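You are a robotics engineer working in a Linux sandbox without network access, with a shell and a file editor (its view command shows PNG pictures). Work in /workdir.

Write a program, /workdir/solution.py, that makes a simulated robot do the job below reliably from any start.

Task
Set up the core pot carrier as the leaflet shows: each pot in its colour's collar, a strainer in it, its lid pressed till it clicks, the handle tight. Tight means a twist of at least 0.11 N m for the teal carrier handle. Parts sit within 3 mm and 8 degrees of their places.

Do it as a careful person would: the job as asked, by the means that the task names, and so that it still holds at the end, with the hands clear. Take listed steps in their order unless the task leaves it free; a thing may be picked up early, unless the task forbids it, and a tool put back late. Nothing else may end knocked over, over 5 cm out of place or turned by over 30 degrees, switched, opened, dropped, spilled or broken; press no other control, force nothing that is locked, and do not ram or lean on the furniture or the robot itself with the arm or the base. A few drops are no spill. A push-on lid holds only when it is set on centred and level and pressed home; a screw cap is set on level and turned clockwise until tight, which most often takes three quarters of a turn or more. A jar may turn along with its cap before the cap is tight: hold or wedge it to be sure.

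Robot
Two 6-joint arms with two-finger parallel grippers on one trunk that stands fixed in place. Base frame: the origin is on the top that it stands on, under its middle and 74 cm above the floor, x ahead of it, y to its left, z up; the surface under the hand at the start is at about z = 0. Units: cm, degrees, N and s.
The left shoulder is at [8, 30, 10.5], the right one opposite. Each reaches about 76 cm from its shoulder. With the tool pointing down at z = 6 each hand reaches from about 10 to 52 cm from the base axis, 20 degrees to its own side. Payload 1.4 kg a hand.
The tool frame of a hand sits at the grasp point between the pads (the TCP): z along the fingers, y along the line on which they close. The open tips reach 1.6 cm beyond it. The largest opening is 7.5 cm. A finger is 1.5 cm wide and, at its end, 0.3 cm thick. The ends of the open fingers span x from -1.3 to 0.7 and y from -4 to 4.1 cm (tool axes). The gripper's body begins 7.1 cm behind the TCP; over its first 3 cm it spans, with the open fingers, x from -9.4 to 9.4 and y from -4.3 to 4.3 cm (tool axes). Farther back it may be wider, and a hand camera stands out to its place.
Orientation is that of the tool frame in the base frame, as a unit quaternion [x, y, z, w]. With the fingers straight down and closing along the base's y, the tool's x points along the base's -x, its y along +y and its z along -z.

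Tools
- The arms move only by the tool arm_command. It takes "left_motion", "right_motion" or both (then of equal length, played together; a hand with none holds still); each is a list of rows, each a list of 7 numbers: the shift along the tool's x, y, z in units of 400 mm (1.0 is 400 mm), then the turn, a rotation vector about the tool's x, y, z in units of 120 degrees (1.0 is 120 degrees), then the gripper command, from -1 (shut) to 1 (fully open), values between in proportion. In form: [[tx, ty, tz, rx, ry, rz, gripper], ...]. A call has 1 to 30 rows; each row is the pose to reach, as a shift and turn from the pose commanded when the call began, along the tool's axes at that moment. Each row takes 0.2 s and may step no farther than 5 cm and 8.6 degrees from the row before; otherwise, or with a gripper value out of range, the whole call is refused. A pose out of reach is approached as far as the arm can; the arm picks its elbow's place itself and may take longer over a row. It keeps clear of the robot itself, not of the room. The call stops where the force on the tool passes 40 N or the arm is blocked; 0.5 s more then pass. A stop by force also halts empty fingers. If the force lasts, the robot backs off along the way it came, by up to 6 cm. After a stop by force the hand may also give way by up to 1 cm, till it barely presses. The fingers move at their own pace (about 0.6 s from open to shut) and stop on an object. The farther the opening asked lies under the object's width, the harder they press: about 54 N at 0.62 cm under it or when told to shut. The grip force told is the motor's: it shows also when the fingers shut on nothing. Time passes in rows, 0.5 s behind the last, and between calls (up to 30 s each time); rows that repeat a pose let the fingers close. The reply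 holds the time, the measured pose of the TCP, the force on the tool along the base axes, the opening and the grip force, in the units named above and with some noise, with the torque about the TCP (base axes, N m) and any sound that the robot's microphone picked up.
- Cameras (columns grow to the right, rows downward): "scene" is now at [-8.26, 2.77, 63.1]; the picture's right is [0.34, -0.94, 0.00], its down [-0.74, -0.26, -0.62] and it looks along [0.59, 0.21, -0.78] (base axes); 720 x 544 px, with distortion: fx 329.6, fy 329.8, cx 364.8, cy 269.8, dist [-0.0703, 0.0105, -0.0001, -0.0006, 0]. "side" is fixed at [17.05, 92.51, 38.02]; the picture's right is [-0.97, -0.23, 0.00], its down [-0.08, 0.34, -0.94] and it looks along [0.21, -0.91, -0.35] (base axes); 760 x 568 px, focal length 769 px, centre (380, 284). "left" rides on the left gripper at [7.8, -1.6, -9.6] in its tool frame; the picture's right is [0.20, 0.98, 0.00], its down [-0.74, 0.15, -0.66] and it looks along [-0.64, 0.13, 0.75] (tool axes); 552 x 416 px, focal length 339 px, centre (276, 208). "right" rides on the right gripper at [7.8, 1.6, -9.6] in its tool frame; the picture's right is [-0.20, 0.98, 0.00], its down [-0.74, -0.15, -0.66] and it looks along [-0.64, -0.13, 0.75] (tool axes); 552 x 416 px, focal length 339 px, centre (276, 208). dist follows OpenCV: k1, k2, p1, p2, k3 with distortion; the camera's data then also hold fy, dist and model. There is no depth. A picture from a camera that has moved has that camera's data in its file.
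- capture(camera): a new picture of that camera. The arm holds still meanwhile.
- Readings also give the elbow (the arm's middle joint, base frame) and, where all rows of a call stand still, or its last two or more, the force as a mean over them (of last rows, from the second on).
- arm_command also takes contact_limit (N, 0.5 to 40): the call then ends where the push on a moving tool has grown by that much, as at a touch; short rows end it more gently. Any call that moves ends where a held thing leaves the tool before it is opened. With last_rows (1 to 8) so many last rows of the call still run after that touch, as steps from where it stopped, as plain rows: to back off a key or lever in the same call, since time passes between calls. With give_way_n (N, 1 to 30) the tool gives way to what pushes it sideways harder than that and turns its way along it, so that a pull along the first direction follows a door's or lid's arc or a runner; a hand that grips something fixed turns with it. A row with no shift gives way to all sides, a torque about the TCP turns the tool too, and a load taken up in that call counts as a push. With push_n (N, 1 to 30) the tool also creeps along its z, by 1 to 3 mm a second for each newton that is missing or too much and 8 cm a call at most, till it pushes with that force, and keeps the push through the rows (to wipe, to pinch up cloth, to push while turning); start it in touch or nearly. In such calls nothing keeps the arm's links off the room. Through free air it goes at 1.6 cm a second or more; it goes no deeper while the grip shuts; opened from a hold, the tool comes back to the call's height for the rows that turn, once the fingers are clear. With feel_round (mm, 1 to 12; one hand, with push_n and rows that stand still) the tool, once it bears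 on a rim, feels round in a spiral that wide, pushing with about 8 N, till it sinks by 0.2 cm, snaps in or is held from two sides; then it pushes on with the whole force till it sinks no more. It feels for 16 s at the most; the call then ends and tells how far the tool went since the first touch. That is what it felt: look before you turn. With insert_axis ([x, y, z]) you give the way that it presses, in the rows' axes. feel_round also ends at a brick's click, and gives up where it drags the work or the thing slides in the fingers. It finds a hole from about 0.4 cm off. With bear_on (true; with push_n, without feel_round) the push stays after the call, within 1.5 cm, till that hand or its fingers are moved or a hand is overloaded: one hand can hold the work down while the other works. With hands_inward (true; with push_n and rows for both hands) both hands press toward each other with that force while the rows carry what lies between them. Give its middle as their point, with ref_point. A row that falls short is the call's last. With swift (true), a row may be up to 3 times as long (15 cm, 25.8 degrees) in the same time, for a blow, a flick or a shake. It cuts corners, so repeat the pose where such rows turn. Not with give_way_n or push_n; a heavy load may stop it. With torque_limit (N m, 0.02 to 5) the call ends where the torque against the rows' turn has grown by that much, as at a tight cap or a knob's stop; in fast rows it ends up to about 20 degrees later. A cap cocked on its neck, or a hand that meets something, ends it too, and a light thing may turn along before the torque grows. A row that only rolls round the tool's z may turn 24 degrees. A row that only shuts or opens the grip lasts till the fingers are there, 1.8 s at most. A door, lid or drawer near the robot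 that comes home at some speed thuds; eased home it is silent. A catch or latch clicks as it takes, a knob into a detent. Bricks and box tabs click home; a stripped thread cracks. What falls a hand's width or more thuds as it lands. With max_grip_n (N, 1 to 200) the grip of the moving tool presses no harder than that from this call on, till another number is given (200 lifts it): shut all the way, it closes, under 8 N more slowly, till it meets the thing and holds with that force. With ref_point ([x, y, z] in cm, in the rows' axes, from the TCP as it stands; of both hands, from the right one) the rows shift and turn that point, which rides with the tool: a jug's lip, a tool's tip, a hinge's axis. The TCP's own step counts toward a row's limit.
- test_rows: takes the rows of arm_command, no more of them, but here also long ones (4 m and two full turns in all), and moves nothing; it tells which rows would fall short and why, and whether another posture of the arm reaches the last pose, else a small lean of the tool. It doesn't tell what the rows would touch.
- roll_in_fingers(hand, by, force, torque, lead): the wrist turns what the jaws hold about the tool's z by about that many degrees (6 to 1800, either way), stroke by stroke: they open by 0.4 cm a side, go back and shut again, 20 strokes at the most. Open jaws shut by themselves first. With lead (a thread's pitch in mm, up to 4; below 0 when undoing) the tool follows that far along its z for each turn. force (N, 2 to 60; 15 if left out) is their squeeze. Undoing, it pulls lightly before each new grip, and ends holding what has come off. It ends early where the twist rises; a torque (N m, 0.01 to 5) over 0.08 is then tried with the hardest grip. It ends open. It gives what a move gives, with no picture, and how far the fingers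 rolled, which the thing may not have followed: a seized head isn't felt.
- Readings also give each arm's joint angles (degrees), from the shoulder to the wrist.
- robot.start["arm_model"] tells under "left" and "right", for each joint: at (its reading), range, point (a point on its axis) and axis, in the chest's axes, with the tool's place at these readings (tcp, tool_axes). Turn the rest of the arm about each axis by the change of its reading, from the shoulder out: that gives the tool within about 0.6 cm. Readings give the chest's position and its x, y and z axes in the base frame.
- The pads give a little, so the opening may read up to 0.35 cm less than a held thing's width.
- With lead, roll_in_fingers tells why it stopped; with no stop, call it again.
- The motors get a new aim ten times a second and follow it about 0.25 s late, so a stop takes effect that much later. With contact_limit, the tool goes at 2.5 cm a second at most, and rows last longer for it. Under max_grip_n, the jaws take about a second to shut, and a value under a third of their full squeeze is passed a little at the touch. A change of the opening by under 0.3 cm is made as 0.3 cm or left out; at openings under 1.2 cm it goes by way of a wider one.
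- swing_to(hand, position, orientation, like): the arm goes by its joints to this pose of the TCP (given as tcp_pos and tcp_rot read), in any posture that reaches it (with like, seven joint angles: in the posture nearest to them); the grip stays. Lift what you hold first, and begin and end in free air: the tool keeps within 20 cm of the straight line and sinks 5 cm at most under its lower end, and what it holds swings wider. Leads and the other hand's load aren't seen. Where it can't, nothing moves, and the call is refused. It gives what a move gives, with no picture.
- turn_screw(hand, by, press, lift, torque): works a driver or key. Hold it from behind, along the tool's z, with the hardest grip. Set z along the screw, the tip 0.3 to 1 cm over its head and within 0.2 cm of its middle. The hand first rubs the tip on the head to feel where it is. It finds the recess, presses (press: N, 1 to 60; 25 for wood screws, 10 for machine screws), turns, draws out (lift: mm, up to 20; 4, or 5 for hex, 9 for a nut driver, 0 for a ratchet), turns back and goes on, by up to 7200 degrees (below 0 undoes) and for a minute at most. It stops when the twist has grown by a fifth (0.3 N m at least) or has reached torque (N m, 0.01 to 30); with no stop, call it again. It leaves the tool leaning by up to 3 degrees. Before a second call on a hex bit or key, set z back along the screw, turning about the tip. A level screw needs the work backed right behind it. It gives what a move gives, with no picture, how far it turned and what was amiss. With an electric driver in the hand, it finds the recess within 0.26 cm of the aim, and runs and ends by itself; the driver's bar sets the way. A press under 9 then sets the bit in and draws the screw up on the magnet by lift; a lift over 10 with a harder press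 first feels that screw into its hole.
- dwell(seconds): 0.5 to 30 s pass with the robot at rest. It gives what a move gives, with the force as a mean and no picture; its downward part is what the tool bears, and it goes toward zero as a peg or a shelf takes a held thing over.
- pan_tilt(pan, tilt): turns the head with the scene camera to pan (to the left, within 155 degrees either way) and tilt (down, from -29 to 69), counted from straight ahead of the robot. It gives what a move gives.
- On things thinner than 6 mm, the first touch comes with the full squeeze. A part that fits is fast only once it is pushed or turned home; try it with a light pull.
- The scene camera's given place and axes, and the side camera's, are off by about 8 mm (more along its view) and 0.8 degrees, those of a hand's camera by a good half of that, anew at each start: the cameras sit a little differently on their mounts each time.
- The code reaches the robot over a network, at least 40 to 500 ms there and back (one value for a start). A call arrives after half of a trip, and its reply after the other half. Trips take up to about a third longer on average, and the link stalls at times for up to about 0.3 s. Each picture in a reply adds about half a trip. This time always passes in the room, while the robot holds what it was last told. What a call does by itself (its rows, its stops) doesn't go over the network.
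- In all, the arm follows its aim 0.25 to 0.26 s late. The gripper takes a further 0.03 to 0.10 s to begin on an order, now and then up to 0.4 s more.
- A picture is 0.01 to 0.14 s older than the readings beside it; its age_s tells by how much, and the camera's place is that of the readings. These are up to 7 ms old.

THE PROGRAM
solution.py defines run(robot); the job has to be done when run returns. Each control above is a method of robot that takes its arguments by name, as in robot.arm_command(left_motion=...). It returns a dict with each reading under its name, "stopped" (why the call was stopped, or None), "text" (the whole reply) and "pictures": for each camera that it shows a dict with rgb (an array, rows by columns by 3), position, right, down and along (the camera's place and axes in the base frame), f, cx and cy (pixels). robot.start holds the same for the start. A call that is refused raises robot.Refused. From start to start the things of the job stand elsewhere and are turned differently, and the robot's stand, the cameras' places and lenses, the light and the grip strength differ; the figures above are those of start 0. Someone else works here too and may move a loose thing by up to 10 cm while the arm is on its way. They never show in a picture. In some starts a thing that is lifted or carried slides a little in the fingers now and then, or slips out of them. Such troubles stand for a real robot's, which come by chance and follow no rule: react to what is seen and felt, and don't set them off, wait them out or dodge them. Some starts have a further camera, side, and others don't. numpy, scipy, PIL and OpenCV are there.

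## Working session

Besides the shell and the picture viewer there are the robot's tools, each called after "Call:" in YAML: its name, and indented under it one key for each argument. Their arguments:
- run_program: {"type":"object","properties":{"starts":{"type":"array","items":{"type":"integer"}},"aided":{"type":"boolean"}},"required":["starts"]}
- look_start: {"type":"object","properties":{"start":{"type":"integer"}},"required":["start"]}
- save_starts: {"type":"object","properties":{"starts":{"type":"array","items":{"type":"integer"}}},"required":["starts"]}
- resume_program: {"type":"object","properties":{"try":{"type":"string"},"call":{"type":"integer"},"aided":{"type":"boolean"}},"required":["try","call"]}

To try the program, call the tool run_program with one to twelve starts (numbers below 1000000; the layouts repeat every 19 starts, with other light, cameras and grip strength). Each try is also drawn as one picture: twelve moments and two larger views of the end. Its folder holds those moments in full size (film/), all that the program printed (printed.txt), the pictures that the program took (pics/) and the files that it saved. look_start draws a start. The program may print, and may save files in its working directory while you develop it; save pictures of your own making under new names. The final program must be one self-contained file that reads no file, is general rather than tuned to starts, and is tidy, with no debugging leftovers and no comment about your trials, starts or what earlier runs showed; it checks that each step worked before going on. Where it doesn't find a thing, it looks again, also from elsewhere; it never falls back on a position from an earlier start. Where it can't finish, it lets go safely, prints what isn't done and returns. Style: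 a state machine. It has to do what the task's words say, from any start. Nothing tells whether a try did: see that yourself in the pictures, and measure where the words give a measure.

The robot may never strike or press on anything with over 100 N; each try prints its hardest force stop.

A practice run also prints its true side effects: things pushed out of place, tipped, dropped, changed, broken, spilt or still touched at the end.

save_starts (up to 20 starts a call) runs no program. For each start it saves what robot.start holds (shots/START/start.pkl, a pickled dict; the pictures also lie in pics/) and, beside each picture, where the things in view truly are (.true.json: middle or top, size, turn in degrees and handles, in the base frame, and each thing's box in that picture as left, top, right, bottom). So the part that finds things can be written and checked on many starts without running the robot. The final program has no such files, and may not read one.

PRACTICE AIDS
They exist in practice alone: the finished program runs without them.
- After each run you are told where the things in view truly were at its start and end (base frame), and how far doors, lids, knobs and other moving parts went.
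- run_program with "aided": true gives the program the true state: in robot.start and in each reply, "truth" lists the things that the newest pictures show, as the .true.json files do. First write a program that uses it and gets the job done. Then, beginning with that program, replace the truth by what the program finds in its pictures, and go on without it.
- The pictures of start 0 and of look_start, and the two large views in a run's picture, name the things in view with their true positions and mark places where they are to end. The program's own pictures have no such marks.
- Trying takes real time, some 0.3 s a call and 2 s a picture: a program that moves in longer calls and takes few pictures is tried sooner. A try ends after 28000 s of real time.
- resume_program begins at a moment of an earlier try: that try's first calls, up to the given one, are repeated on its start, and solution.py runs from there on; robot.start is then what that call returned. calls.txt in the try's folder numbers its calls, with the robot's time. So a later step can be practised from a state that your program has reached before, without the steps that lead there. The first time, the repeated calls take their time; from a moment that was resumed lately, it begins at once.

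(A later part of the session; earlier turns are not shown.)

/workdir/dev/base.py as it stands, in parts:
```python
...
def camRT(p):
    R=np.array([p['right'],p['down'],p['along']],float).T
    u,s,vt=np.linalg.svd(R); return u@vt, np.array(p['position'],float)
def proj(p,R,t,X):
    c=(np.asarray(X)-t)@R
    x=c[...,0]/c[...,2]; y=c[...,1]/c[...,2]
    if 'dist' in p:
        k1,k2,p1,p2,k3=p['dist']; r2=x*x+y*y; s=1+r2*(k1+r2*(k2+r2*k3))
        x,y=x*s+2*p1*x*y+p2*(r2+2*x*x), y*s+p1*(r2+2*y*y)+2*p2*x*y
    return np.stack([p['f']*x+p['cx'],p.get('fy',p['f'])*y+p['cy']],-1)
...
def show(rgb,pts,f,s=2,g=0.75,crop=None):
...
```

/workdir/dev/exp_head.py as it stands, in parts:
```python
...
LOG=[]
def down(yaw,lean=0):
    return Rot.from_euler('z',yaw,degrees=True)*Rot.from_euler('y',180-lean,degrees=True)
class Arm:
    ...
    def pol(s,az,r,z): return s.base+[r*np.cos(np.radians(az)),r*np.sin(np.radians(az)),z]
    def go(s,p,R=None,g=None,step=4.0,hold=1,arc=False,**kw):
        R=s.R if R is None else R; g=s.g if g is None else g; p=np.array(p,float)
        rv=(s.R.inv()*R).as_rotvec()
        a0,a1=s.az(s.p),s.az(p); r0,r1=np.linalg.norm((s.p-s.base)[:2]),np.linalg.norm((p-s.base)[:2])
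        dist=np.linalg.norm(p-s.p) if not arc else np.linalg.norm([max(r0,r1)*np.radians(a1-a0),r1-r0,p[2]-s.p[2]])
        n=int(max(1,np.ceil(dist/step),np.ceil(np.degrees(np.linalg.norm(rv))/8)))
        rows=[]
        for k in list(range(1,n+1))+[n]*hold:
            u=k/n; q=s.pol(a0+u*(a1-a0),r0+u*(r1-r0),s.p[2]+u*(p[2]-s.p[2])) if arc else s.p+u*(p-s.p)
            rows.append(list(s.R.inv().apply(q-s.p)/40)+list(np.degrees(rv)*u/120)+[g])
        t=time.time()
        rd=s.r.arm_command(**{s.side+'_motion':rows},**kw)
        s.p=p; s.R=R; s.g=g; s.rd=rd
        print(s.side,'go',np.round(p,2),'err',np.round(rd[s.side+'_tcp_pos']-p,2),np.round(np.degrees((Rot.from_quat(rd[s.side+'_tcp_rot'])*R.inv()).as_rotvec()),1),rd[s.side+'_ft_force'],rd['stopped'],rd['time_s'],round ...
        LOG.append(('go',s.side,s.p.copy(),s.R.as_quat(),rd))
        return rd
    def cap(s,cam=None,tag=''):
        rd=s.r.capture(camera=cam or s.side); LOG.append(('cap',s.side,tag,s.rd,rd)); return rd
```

```bash
cd /workdir/dev; python3 -c "
from base import *
L=pickle.load(open('../runs/004_start8/log.pkl','rb'))
n=0
for e in L:
    if e[0]=='go':
        rd=e[4]; ex=[l for l in rd['text'].split('\n') if not any(l.startswith(k) for k in ('time_s','left_','right_','chest','head','left joints','right joints'))]
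        if ex and (n<4 or e[1]=='left'):
            n+=1; print(e[1],e[2],rd[e[1]+'_joint angles'],[x[:420] for x in ex], [k for k in rd if k not in L[0][1]])
"
python3 -c "
import cv2, numpy as np, pickle
ims=[]
for s in (1,6,13,8):
    L=pickle.load(open(f'../runs/004_start{s}/log.pkl','rb'))
    ims.append([e[4]['pictures']['scene']['rgb'][...,::-1] for e in L if e[0]=='cap' and e[2]=='survey'][0])
cv2.imwrite('../tmp/a.png',np.vstack([np.hstack(ims[:2]),np.hstack(ims[2:])]))
"
```

```text
right [ 17.391 -25.398   8.   ] [21.7, -24.4, 0.0, 132.7, 64.9, 90.0, -0.3] ["right hand out of reach, approached as far as the arm can: row 2 (row 2: the arm would meet the robot's body; short by 2.2 cm and 8.0 degrees)"] ['right hand out of reach, approached as far as the arm can', "right joints allow a turn about the tool's z of"]
right [ 19.246 -24.649   9.   ] [21.8, -24.7, 0.0, 133.0, 64.8, 90.0, -0.2] ["right hand out of reach, approached as far as the arm can: row 1 (row 1: the arm would meet the robot's body; short by 1.1 cm and 7.0 degrees)"] ['right hand out of reach, approached as far as the arm can', "right joints allow a turn about the tool's z of"]
right [ 19.246 -24.649   9.   ] [21.8, -24.7, 0.0, 133.0, 64.8, 90.0, -0.5] ["right hand out of reach, approached as far as the arm can: row 1 (row 1: the arm would meet the robot's body; short by 0.0 cm and 7.0 degrees)"] ['right hand out of reach, approached as far as the arm can', "right joints allow a turn about the tool's z of"]
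right [ 21.1 -23.9   9. ] [21.8, -24.7, 0.0, 133.0, 64.8, 90.0, -0.5] ["right hand out of reach, approached as far as the arm can: row 1 (row 1: the arm would meet the robot's body; short by 0.4 cm and 8.0 degrees)"] ['right hand out of reach, approached as far as the arm can', "right joints allow a turn about the tool's z of"]
left [ 17.33  -10.443  15.   ] [74.3, 26.2, 0.0, 64.9, 73.5, 89.8, -0.5] ['left hand out of reach, approached as far as the arm can: row 5 (row 5: the arm would meet the other arm; short by 1.5 cm and 0.0 degrees)'] ['left hand out of reach, approached as far as the arm can', "left joints allow a turn about the tool's z of"]
```

View /workdir/tmp/a.png

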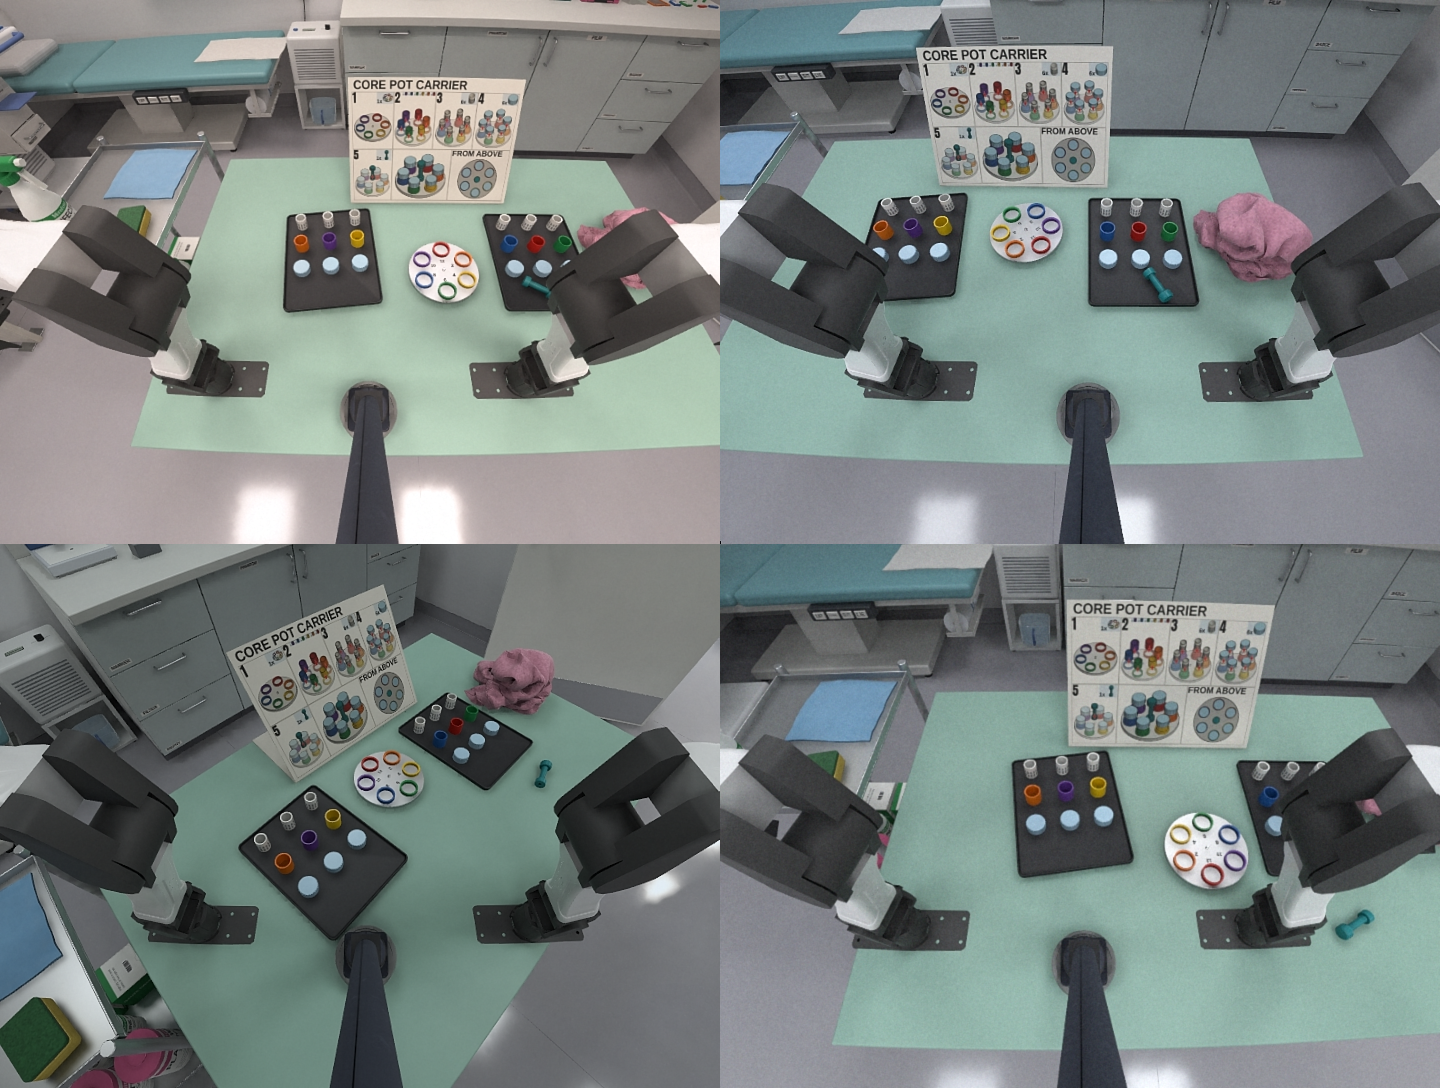

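```bash
cd /workdir/dev; python3 -c "
from base import *
ims=[]
for s in (1,6):
    L=pickle.load(open(f'../runs/004_start{s}/log.pkl','rb'))
    row=[]
    for e in L:
        if e[0]=='cap' and e[2]=='finger':
            p=e[4]['pictures'][e[1]]; print(s,e[1],e[3][e[1]+'_gripper_width'])
            row.append(show(p['rgb'],[],None,1,0.55))
    ims.append(np.hstack([row[4],row[1],row[3]]))
cv2.imwrite('../tmp/a.png',np.vstack(ims))
"
```

```text
1 right 5.29
1 right 3.82
1 right 2.3
1 right 0.0
1 right 7.49
6 left 5.3
6 left 3.8
6 left 2.3
6 left 0.0
6 left 7.49
```

View /workdir/tmp/a.png

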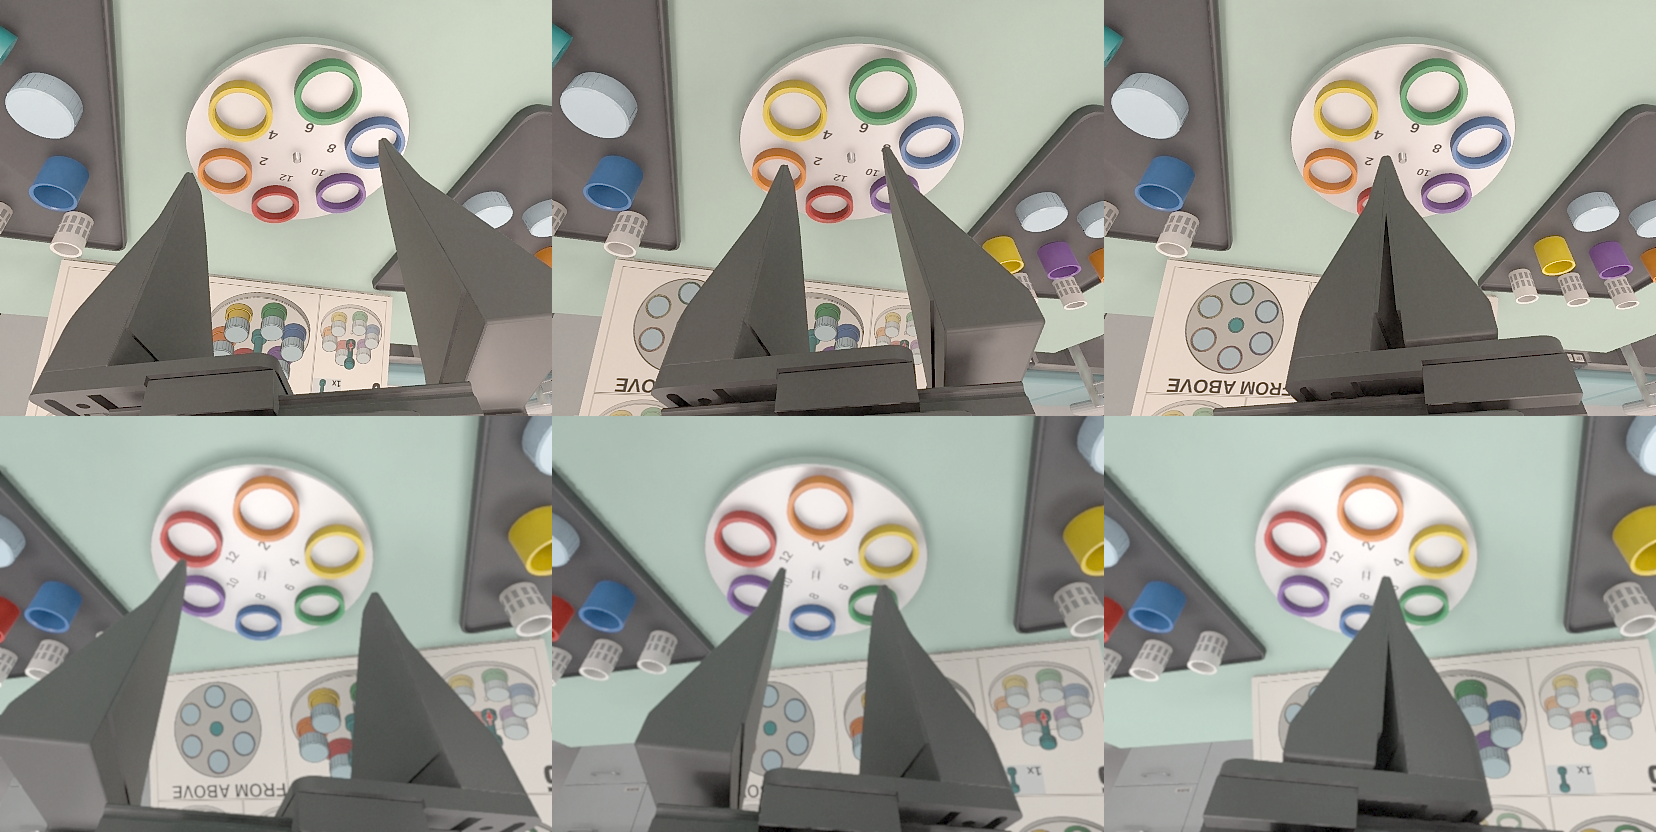

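```bash
cd /workdir; sed -i "s/^        print(s.side,'go'/        say(s.side,'go'/" dev/exp_head.py; sed -i "s/^LOG=\[\]/LOG=[]\nOUT=open('notes.txt','w')\ndef say(*a): print(*a,file=OUT,flush=True)/" dev/exp_head.py; cat dev/exp_head.py > solution.py; cat >> solution.py <<'EOF'
def run(robot):
    L=Arm(robot,'left'); R=Arm(robot,'right')
    LOG.append(('start',robot.start))
    R.go(R.pol(0,28,18),down(0,15))
    def test(A,poses):
        rows=[list(A.R.inv().apply(p-A.p)/40)+list(np.degrees((A.R.inv()*Q).as_rotvec())/120)+[1] for p,Q in poses]
        return robot.test_rows(**{A.side+'_motion':rows})
    T=[]
    for roll in (0,45,90,-90,110):
        for lean in (0,15,30):
            for z in (3,6,10):
                rd=test(R,[(R.pol(0,r,z),down(roll,lean)) for r in np.arange(26,4,-1.)]); T.append((roll,lean,z,'in',rd['text']))
                rd=test(R,[(R.pol(0,r,z),down(roll,lean)) for r in np.arange(38,67,1.)]); T.append((roll,lean,z,'out',rd['text']))
    pickle.dump(T,open('tests.pkl','wb'))
    L.go(L.pol(0,30,18),down(0,15)); L.go([25,60,17],down(13,12),arc=True); L.cap('side'); L.cap()
    L.go(L.p,g=-1,hold=3); L.cap('side'); L.cap()
    L.go([25,60,17],down(103,12),g=1); L.cap('side')
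    L.go(L.p,g=0,hold=3); L.cap('side')
    pickle.dump(LOG,open('log.pkl','wb'))
EOF
```

```text
(no output)
```

Call:
run_program:
  starts: [0]

```text
start 0: the program ran to its end; ended at 37 s after 102 calls; force stops 0; side effects: none; picture: runs/005_start0/film.png
truly, at the start (base frame, cm): carrier disc middle [36.9, 13.8, 1.1], turned 153.0 degrees; red core pot middle [37.8, -11.0, 1.9], turned -90.0 degrees; white core strainer middle [44.5, -11.0, 2.2], turned -90.0 degrees; orange core pot middle [37.8, 45.8, 1.9], turned -90.0 degrees; white core strainer middle [44.5, 45.8, 2.2], turned -90.0 degrees; yellow core pot middle [37.8, 32.2, 1.9], turned -90.0 degrees; white core strainer middle [44.5, 32.2, 2.2], turned -90.0 degrees; green core pot middle [37.8, -17.8, 1.9], turned -90.0 degrees; white core strainer middle [44.5, -17.8, 2.2], turned -90.0 degrees; blue core pot middle [37.8, -4.2, 1.9], turned -90.0 degrees; white core strainer middle [44.5, -4.2, 2.2], turned -90.0 degrees; purple core pot middle [37.8, 39.0, 1.9], turned -90.0 degrees; white core strainer middle [44.5, 39.0, 2.2], turned -90.0 degrees; pale blue pot lid middle [31.1, -11.0, 1.3], turned -90.0 degrees; pale blue pot lid middle [31.1, 45.8, 1.3], turned -90.0 degrees; pale blue pot lid middle [31.1, 32.2, 1.3], turned -90.0 degrees
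truly, at the end (base frame, cm): carrier disc middle [36.9, 13.8, 1.1], turned 153.0 degrees; red core pot middle [37.8, -11.0, 1.9], turned -90.0 degrees; white core strainer middle [44.5, -11.0, 2.2], turned -90.0 degrees; orange core pot middle [37.8, 45.8, 1.9], turned -90.0 degrees; white core strainer middle [44.5, 45.8, 2.2], turned -90.0 degrees; yellow core pot middle [37.8, 32.2, 1.9], turned -90.0 degrees; white core strainer middle [44.5, 32.2, 2.2], turned -90.0 degrees; green core pot middle [37.8, -17.8, 1.9], turned -90.0 degrees; white core strainer middle [44.5, -17.8, 2.2], turned -90.0 degrees; blue core pot middle [37.8, -4.2, 1.9], turned -90.0 degrees; white core strainer middle [44.5, -4.2, 2.2], turned -90.0 degrees; purple core pot middle [37.8, 39.0, 1.9], turned -90.0 degrees; white core strainer middle [44.5, 39.0, 2.2], turned -90.0 degrees; pale blue pot lid middle [31.1, -11.0, 1.3], turned -90.0 degrees; pale blue pot lid middle [31.1, 45.8, 1.3], turned -90.0 degrees; pale blue pot lid middle [31.1, 32.2, 1.3], turned -90.0 degrees
```

```bash
cd /workdir/dev; cat ../runs/005_start0/notes.txt | cut -c1-140; python3 -c "
from base import *
T=pickle.load(open('../runs/005_start0/tests.pkl','rb'))
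print(T[0][4][:900]); print(T[1][4][:900])
L=pickle.load(open('../runs/005_start0/log.pkl','rb'))
ims=[show(e[4]['pictures']['side']['rgb'],[],None,1,0.6) for e in L if e[0]=='cap' and 'side' in e[4]['pictures']]
cv2.imwrite('../tmp/a.png',np.vstack([np.hstack(ims[:2]),np.hstack(ims[2:])]))
"
```

```text
right go [ 34. -30.  18.] err [0.11 0.26 0.05] [0.1 0.6 0.1] [1.5, 0.7, 0.9] None 1.5 22.04
left go [36. 30. 18.] err [-0.03 -0.02  0.1 ] [-0.2 -0.2 -0. ] [0.4, -0.8, 1.2] None 25.1 1.02
left go [25. 60. 17.] err [0.   0.27 0.07] [0.6 0.2 0.1] [-0.6, -2.4, -2.6] None 28.0 2.23
left go [25. 60. 17.] err [0.01 0.27 0.08] [ 0.6  0.2 -0. ] [-0.2, -1.5, -0.2] None 30.7 1.5
left go [25. 60. 17.] err [ 0.08 -0.02  0.03] [-0.1 -0.2 -0.1] [-1.7, -3.7, -2.3] None 34.8 2.6
left go [25. 60. 17.] err [ 0.1  -0.05  0.09] [-0.2 -0.2 -0.3] [0.3, -1.9, -1.3] None 36.9 1.24
right hand would fall short: row 12, 13, 14, 15, 16, 17, 18, 19, 20, 21, 22 (row 12: the arm would meet the robot's body; short by 1.0 cm and 0.0 degrees; no clear posture reaches the last pose from here)
right hand would fall short: row 10, 11, 12, 13, 14, 15, 16, 17, 18, 19, 20, 21, 22, 23, 24, 25, 26, 27, 28, 29 (row 10: joint 4 at its end (1 is at the shoulder); short by 0.8 cm and 0.0 degrees; no clear posture reaches the last pose from here)
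```

View /workdir/tmp/a.png

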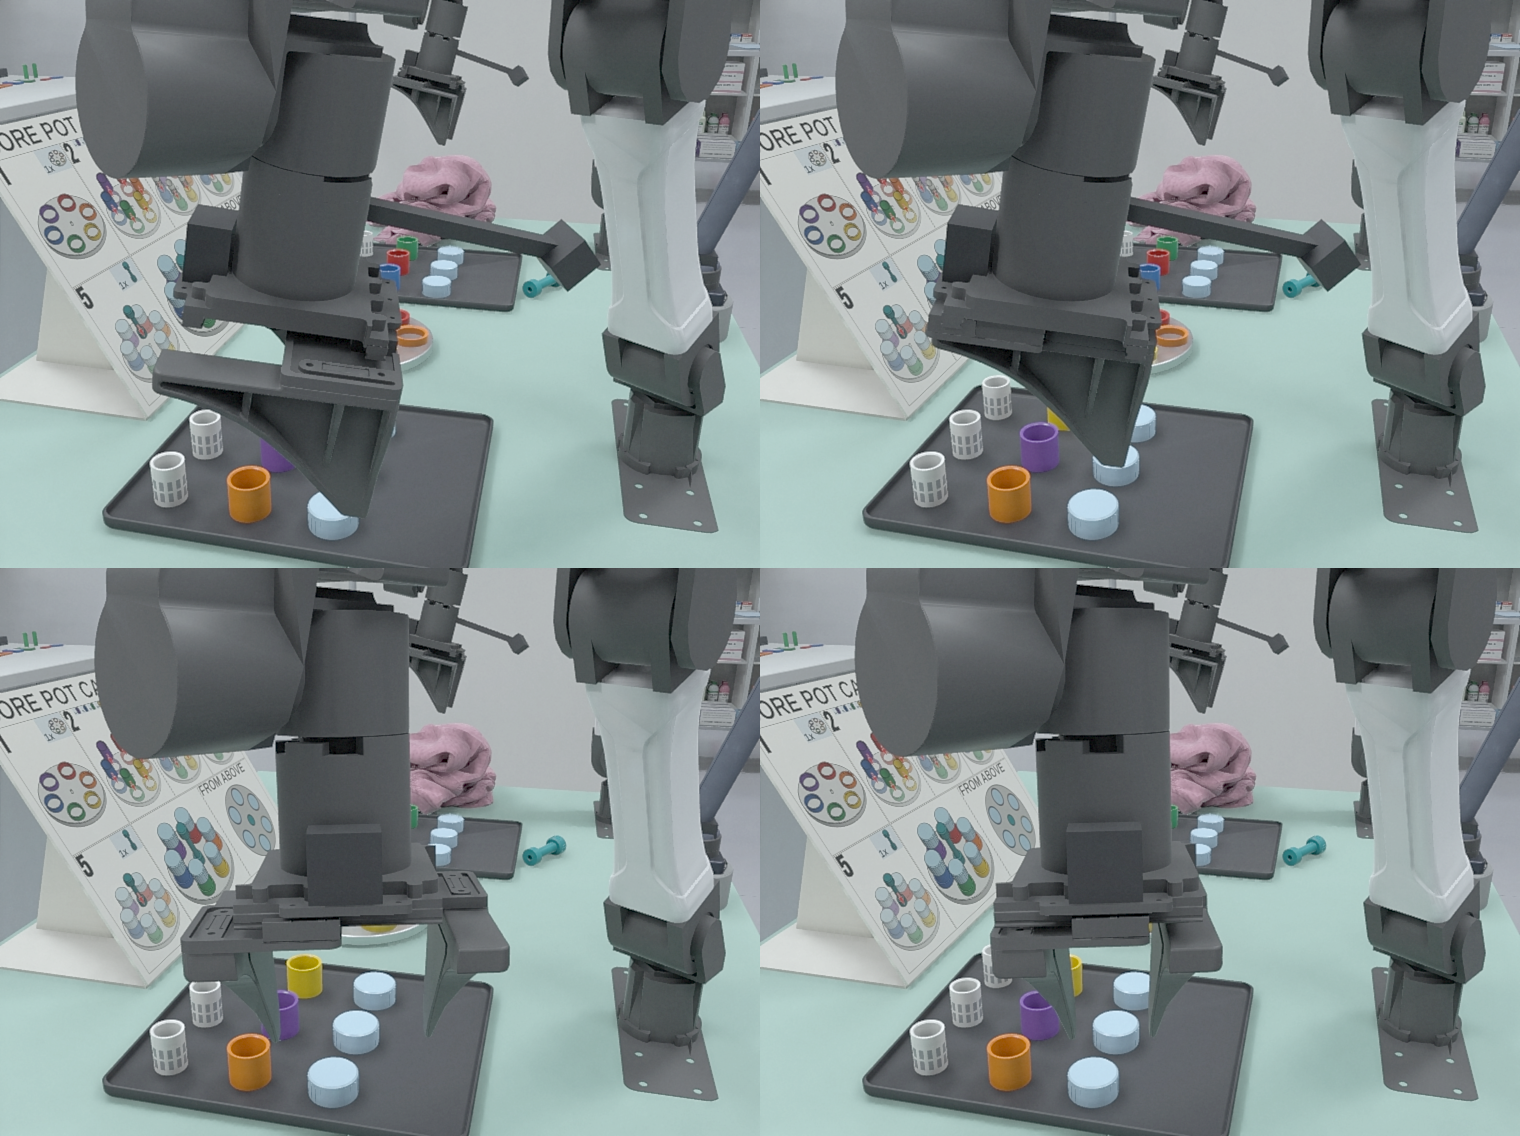

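```bash
cd /workdir/dev; cat > t1.py <<'EOF'
from base import *
import re
T=pickle.load(open('../runs/005_start0/tests.pkl','rb'))
res={}
for roll,lean,z,w,t in T:
    m=re.search(r'\(row (\d+): ([^;]*);',t)
    res.setdefault((roll,lean),[]).append('-' if not m else '%s%d(%s)'%(w,(27-int(m[1]) if w=='in' else 37+int(m[1])),m[2][-9:] if 'joint' not in m[2] else m[2][:7]))
for k,v in res.items(): print(k,' '.join(v))
L=pickle.load(open('../runs/005_start0/log.pkl','rb'))
C=[e for e in L if e[0]=='cap' and 'side' in e[4]['pictures']]
def rect(e,ax,off,s=26):
    p=e[4]['pictures']['side']; R,t=camRT(p); Q=Rot.from_quat(e[3]['left_tcp_rot']).as_matrix(); o=np.array(e[3]['left_tcp_pos'])
    a,z=np.meshgrid(np.arange(-14,12,1/s),np.arange(-22,4,1/s))
    X=np.zeros(a.shape+(3,)); X[...,ax]=a; X[...,1-ax]=off; X[...,2]=z
    uv=proj(p,R,t,X@Q.T+o).astype(np.float32)
    im=cv2.remap(show(p['rgb'],[],None,1,0.55),uv[...,0],uv[...,1],cv2.INTER_CUBIC)
    for k in range(-14,12,2): 
        cv2.line(im,((k+14)*s,0),((k+14)*s,26*s),(0,0,255) if k==0 else (0,200,255),1); cv2.putText(im,str(k),((k+14)*s+2,12),0,0.4,(0,0,255))
    for k in range(-22,4,2): 
        cv2.line(im,(0,(k+22)*s),(26*s,(k+22)*s),(0,0,255) if k==0 else (0,200,255),1); cv2.putText(im,str(k),(2,(k+22)*s-2),0,0.4,(0,0,255))
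    return im
cv2.imwrite('../tmp/a.png',np.hstack([rect(C[1],0,0),rect(C[3],1,0)]))
EOF
python3 t1.py
```

```text
(0, 0) in15(ot's body) out47(joint 4) in14(ot's body) out45(joint 4) in10(ot's body) out42(joint 4)
(0, 15) in19(ot's body) out54(s posture) in17(ot's body) out52(s posture) in13(ot's body) out50(joint 4)
(0, 30) in20(ot's body) out60(s posture) in20(ot's body) out59(s posture) in18(ot's body) out57(s posture)
(45, 0) in11(ot's body) out48(joint 4) in10(ot's body) out47(joint 4) in9(ot's body) out43(joint 4)
(45, 15) in12(ot's body) out53(joint 4) in11(ot's body) out52(joint 4) in9(ot's body) out50(joint 4)
(45, 30) in12(ot's body) out58(s posture) in12(ot's body) out56(s posture) in9(ot's body) out55(s posture)
(90, 0) in12(ot's body) out51(joint 4) in12(ot's body) out50(joint 4) in10(ot's body) out46(joint 4)
(90, 15) in13(ot's body) out51(joint 4) in12(ot's body) out49(joint 4) in11(ot's body) out46(joint 4)
(90, 30) in12(ot's body) out50(joint 4) in12(ot's body) out49(joint 4) in12(joint 4) out45(joint 4)
(-90, 0) in12(ot's body) out51(joint 4) in12(ot's body) out50(joint 4) in11(ot's body) out46(joint 4)
(-90, 15) in13(ot's body) out51(joint 4) in12(ot's body) out49(joint 4) in11(ot's body) out46(joint 4)
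(-90, 30) in12(ot's body) out50(joint 4) in12(ot's body) out49(joint 4) in12(joint 4) out45(joint 4)
(110, 0) in13(ot's body) out53(joint 4) in13(ot's body) out51(joint 4) in11(ot's body) out48(joint 4)
(110, 15) in13(ot's body) out50(joint 4) in12(ot's body) out47(joint 4) in11(ot's body) out43(joint 4)
(110, 30) in26(joint 6) out39(joint 6) in26(joint 6) out39(joint 6) in26(joint 6) out38(joint 4)
```

View /workdir/tmp/a.png

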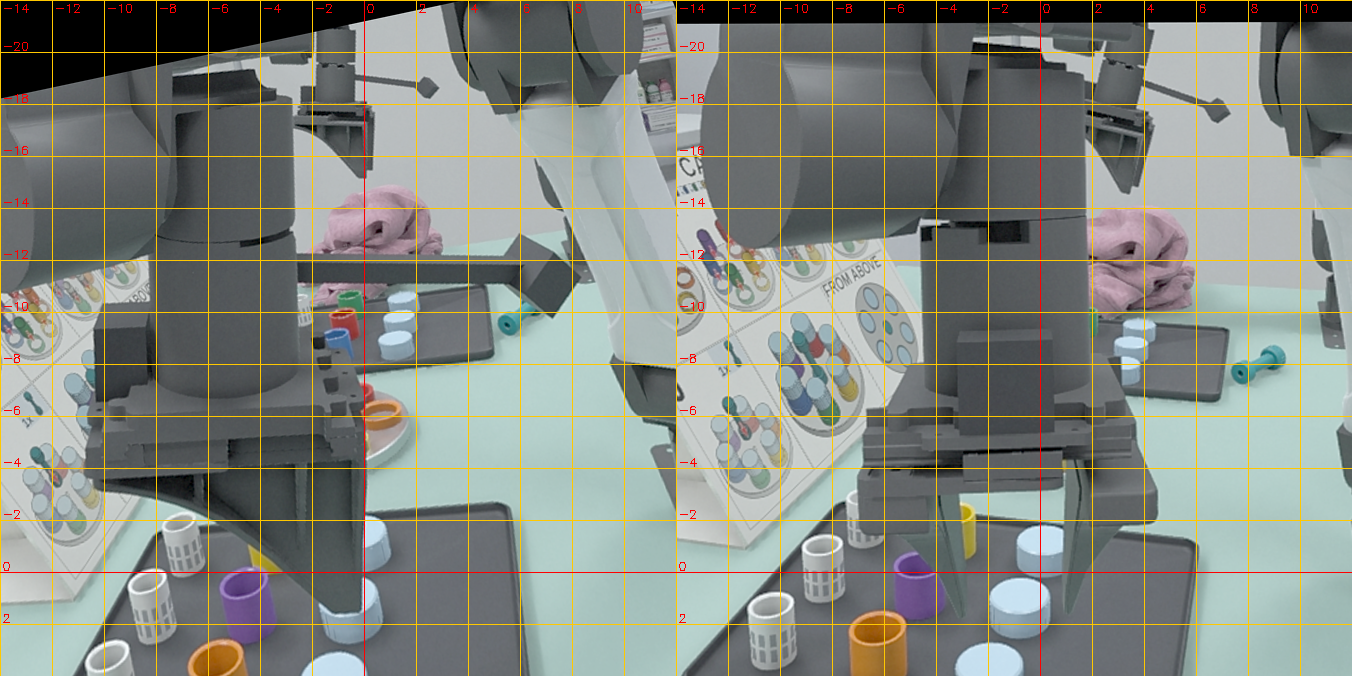

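```bash
cd /workdir/dev; cat > t2.py <<'EOF'
from base import *
import collections
def table(rgb):
    a=cv2.GaussianBlur(rgb.astype(np.float32),(0,0),1.5)[::3,::3].reshape(-1,3)+2
    l=np.log(a); u=l[:,1]-l[:,0]; v=l[:,1]-l[:,2]
    g=(u+v)/2; ok=(g>0.09)&(g<0.36)&(a[:,1]>80)&(np.abs(u-v)<0.5)
    if ok.mean()<0.03: return None
    m=np.median(np.c_[u,v][ok],0)
    for _ in range(4):
        k=ok&(np.hypot(u-m[0],v-m[1])<0.05); m=np.c_[u,v][k].mean(0)
    return m,np.percentile(a[k,1],70),k.mean()
S=collections.defaultdict(list)
for i in range(19):
    d=pickle.load(open(f'../shots/{i}/start.pkl','rb')); line=[]
    for c in ('scene','left','right'):
        p=d['pictures'][c]; t=table(p['rgb'])
        if t is None: line.append('none'); continue
        line.append('%5.2f %5.2f %3.0f %.2f'%(*t[0],t[1],t[2]))
        gain=np.exp([t[0][0]-0.27,0,t[0][1]-0.09])*180/t[1]
        for th in json.load(open(f'../shots/{i}/pics/000_{c}.true.json'))['things']:
            if 'box' not in th or 'disc' in th['name']: continue
            l,tp,r,b=th['box']; w,h=r-l,b-tp
            if min(w,h)<(12 if c=='scene' else 35): continue
            x=p['rgb'][tp+h//4:b-h//4,l+w//4:r-w//4].reshape(-1,3)*gain
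            S[th['name'].split()[0],c=='scene'].append(np.median(x,0))
    print(i,' | '.join(line))
for k in sorted(S):
    a=np.array(S[k],np.float32); hsv=cv2.cvtColor(a[None]/255,cv2.COLOR_RGB2HSV)[0]
    if k[0]=='red': hsv[:,0]=(hsv[:,0]+180)%360-180
    print(k,len(a),np.median(a,0).round(),'H',np.percentile(hsv[:,0],[5,50,95]).round(),'S',np.percentile(hsv[:,1],[5,50,95]).round(2),'V',np.percentile(hsv[:,2],[5,50,95]).round(2))
EOF
python3 t2.py
```

```text
0  0.26  0.05 171 0.24 |  0.25  0.06 145 0.23 |  0.23  0.05 173 0.21
1  0.13  0.11 200 0.23 |  0.13  0.13 187 0.48 |  0.07  0.14 181 0.30
2  0.22  0.06 185 0.26 |  0.24  0.06 182 0.36 |  0.22  0.05 186 0.46
3  0.21  0.07 185 0.31 |  0.15  0.10 203 0.51 |  0.16  0.11 174 0.29
4  0.21  0.04 154 0.34 |  0.18  0.08 173 0.52 |  0.22  0.02 145 0.30
5  0.16  0.16 163 0.28 |  0.19  0.13 167 0.49 |  0.20  0.13 153 0.36
6  0.20  0.05 180 0.29 |  0.15  0.09 177 0.22 |  0.20  0.05 160 0.21
7  0.16  0.09 167 0.31 |  0.16  0.09 190 0.55 |  0.18  0.08 179 0.29
8  0.21  0.06 180 0.31 |  0.23  0.05 155 0.49 |  0.22  0.06 190 0.36
9  0.18  0.10 181 0.37 |  0.16  0.10 171 0.47 |  0.10  0.15 161 0.31
10  0.22  0.06 198 0.37 |  0.20  0.06 148 0.48 |  0.20  0.08 150 0.23
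11  0.19  0.11 175 0.23 |  0.20  0.08 158 0.51 |  0.20  0.13 166 0.26
12  0.19  0.11 164 0.30 |  0.20  0.10 150 0.50 |  0.20  0.14 154 0.22
13  0.23  0.08 141 0.23 |  0.21  0.10 155 0.43 |  0.18  0.12 135 0.41
14  0.33 -0.03 192 0.24 |  0.22  0.03 204 0.52 |  0.22  0.04 199 0.28
15  0.13  0.11 163 0.21 |  0.22  0.06 172 0.22 |  0.19  0.08 186 0.19
16  0.18  0.10 167 0.24 |  0.20  0.07 158 0.53 |  0.22  0.06 140 0.31
17  0.17  0.08 194 0.27 |  0.17  0.10 175 0.38 |  0.22  0.08 194 0.46
18  0.19  0.11 176 0.33 |  0.19  0.10 178 0.49 |  0.25  0.08 173 0.40
('blue', False) 12 [15. 43. 79.] H [212. 215. 215.] S [0.76 0.81 0.83] V [0.27 0.31 0.36]
('blue', True) 19 [16. 46. 83.] H [212. 213. 214.] S [0.79 0.82 0.85] V [0.29 0.33 0.36]
('green', False) 9 [15. 72. 36.] H [141. 142. 142.] S [0.76 0.8  0.82] V [0.24 0.28 0.31]
('green', True) 10 [14. 67. 33.] H [141. 142. 143.] S [0.76 0.79 0.83] V [0.25 0.26 0.3 ]
('orange', False) 5 [90. 45.  6.] H [27. 29. 31.] S [0.9  0.93 0.95] V [0.28 0.35 0.37]
('orange', True) 17 [111.  52.   6.] H [25. 26. 28.] S [0.9  0.94 0.97] V [0.39 0.44 0.48]
('pale', False) 6 [146. 186. 200.] H [195. 196. 197.] S [0.26 0.27 0.28] V [0.74 0.79 0.88]
('pale', True) 48 [157. 201. 214.] H [191. 196. 197.] S [0.21 0.27 0.28] V [0.71 0.84 0.91]
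('purple', False) 3 [26. 13. 46.] H [262. 263. 265.] S [0.72 0.74 0.79] V [0.15 0.18 0.19]
('purple', True) 19 [45. 26. 72.] H [262. 264. 265.] S [0.59 0.63 0.66] V [0.24 0.28 0.31]
('red', False) 12 [90. 10.  6.] H [2. 3. 3.] S [0.87 0.93 0.94] V [0.28 0.35 0.4 ]
('red', True) 18 [88. 13. 10.] H [1. 3. 4.] S [0.86 0.89 0.92] V [0.32 0.35 0.38]
('white', False) 50 [109. 118. 113.] H [137. 148. 164.] S [0.06 0.08 0.11] V [0.38 0.46 0.57]
('white', True) 92 [119. 127. 123.] H [126. 148. 166.] S [0.05 0.07 0.09] V [0.42 0.5  0.56]
('yellow', False) 3 [102.  83.   2.] H [47. 49. 49.] S [0.98 0.98 0.99] V [0.4  0.4  0.41]
('yellow', True) 19 [122. 101.   3.] H [48. 50. 52.] S [0.92 0.97 0.99] V [0.42 0.48 0.51]
```

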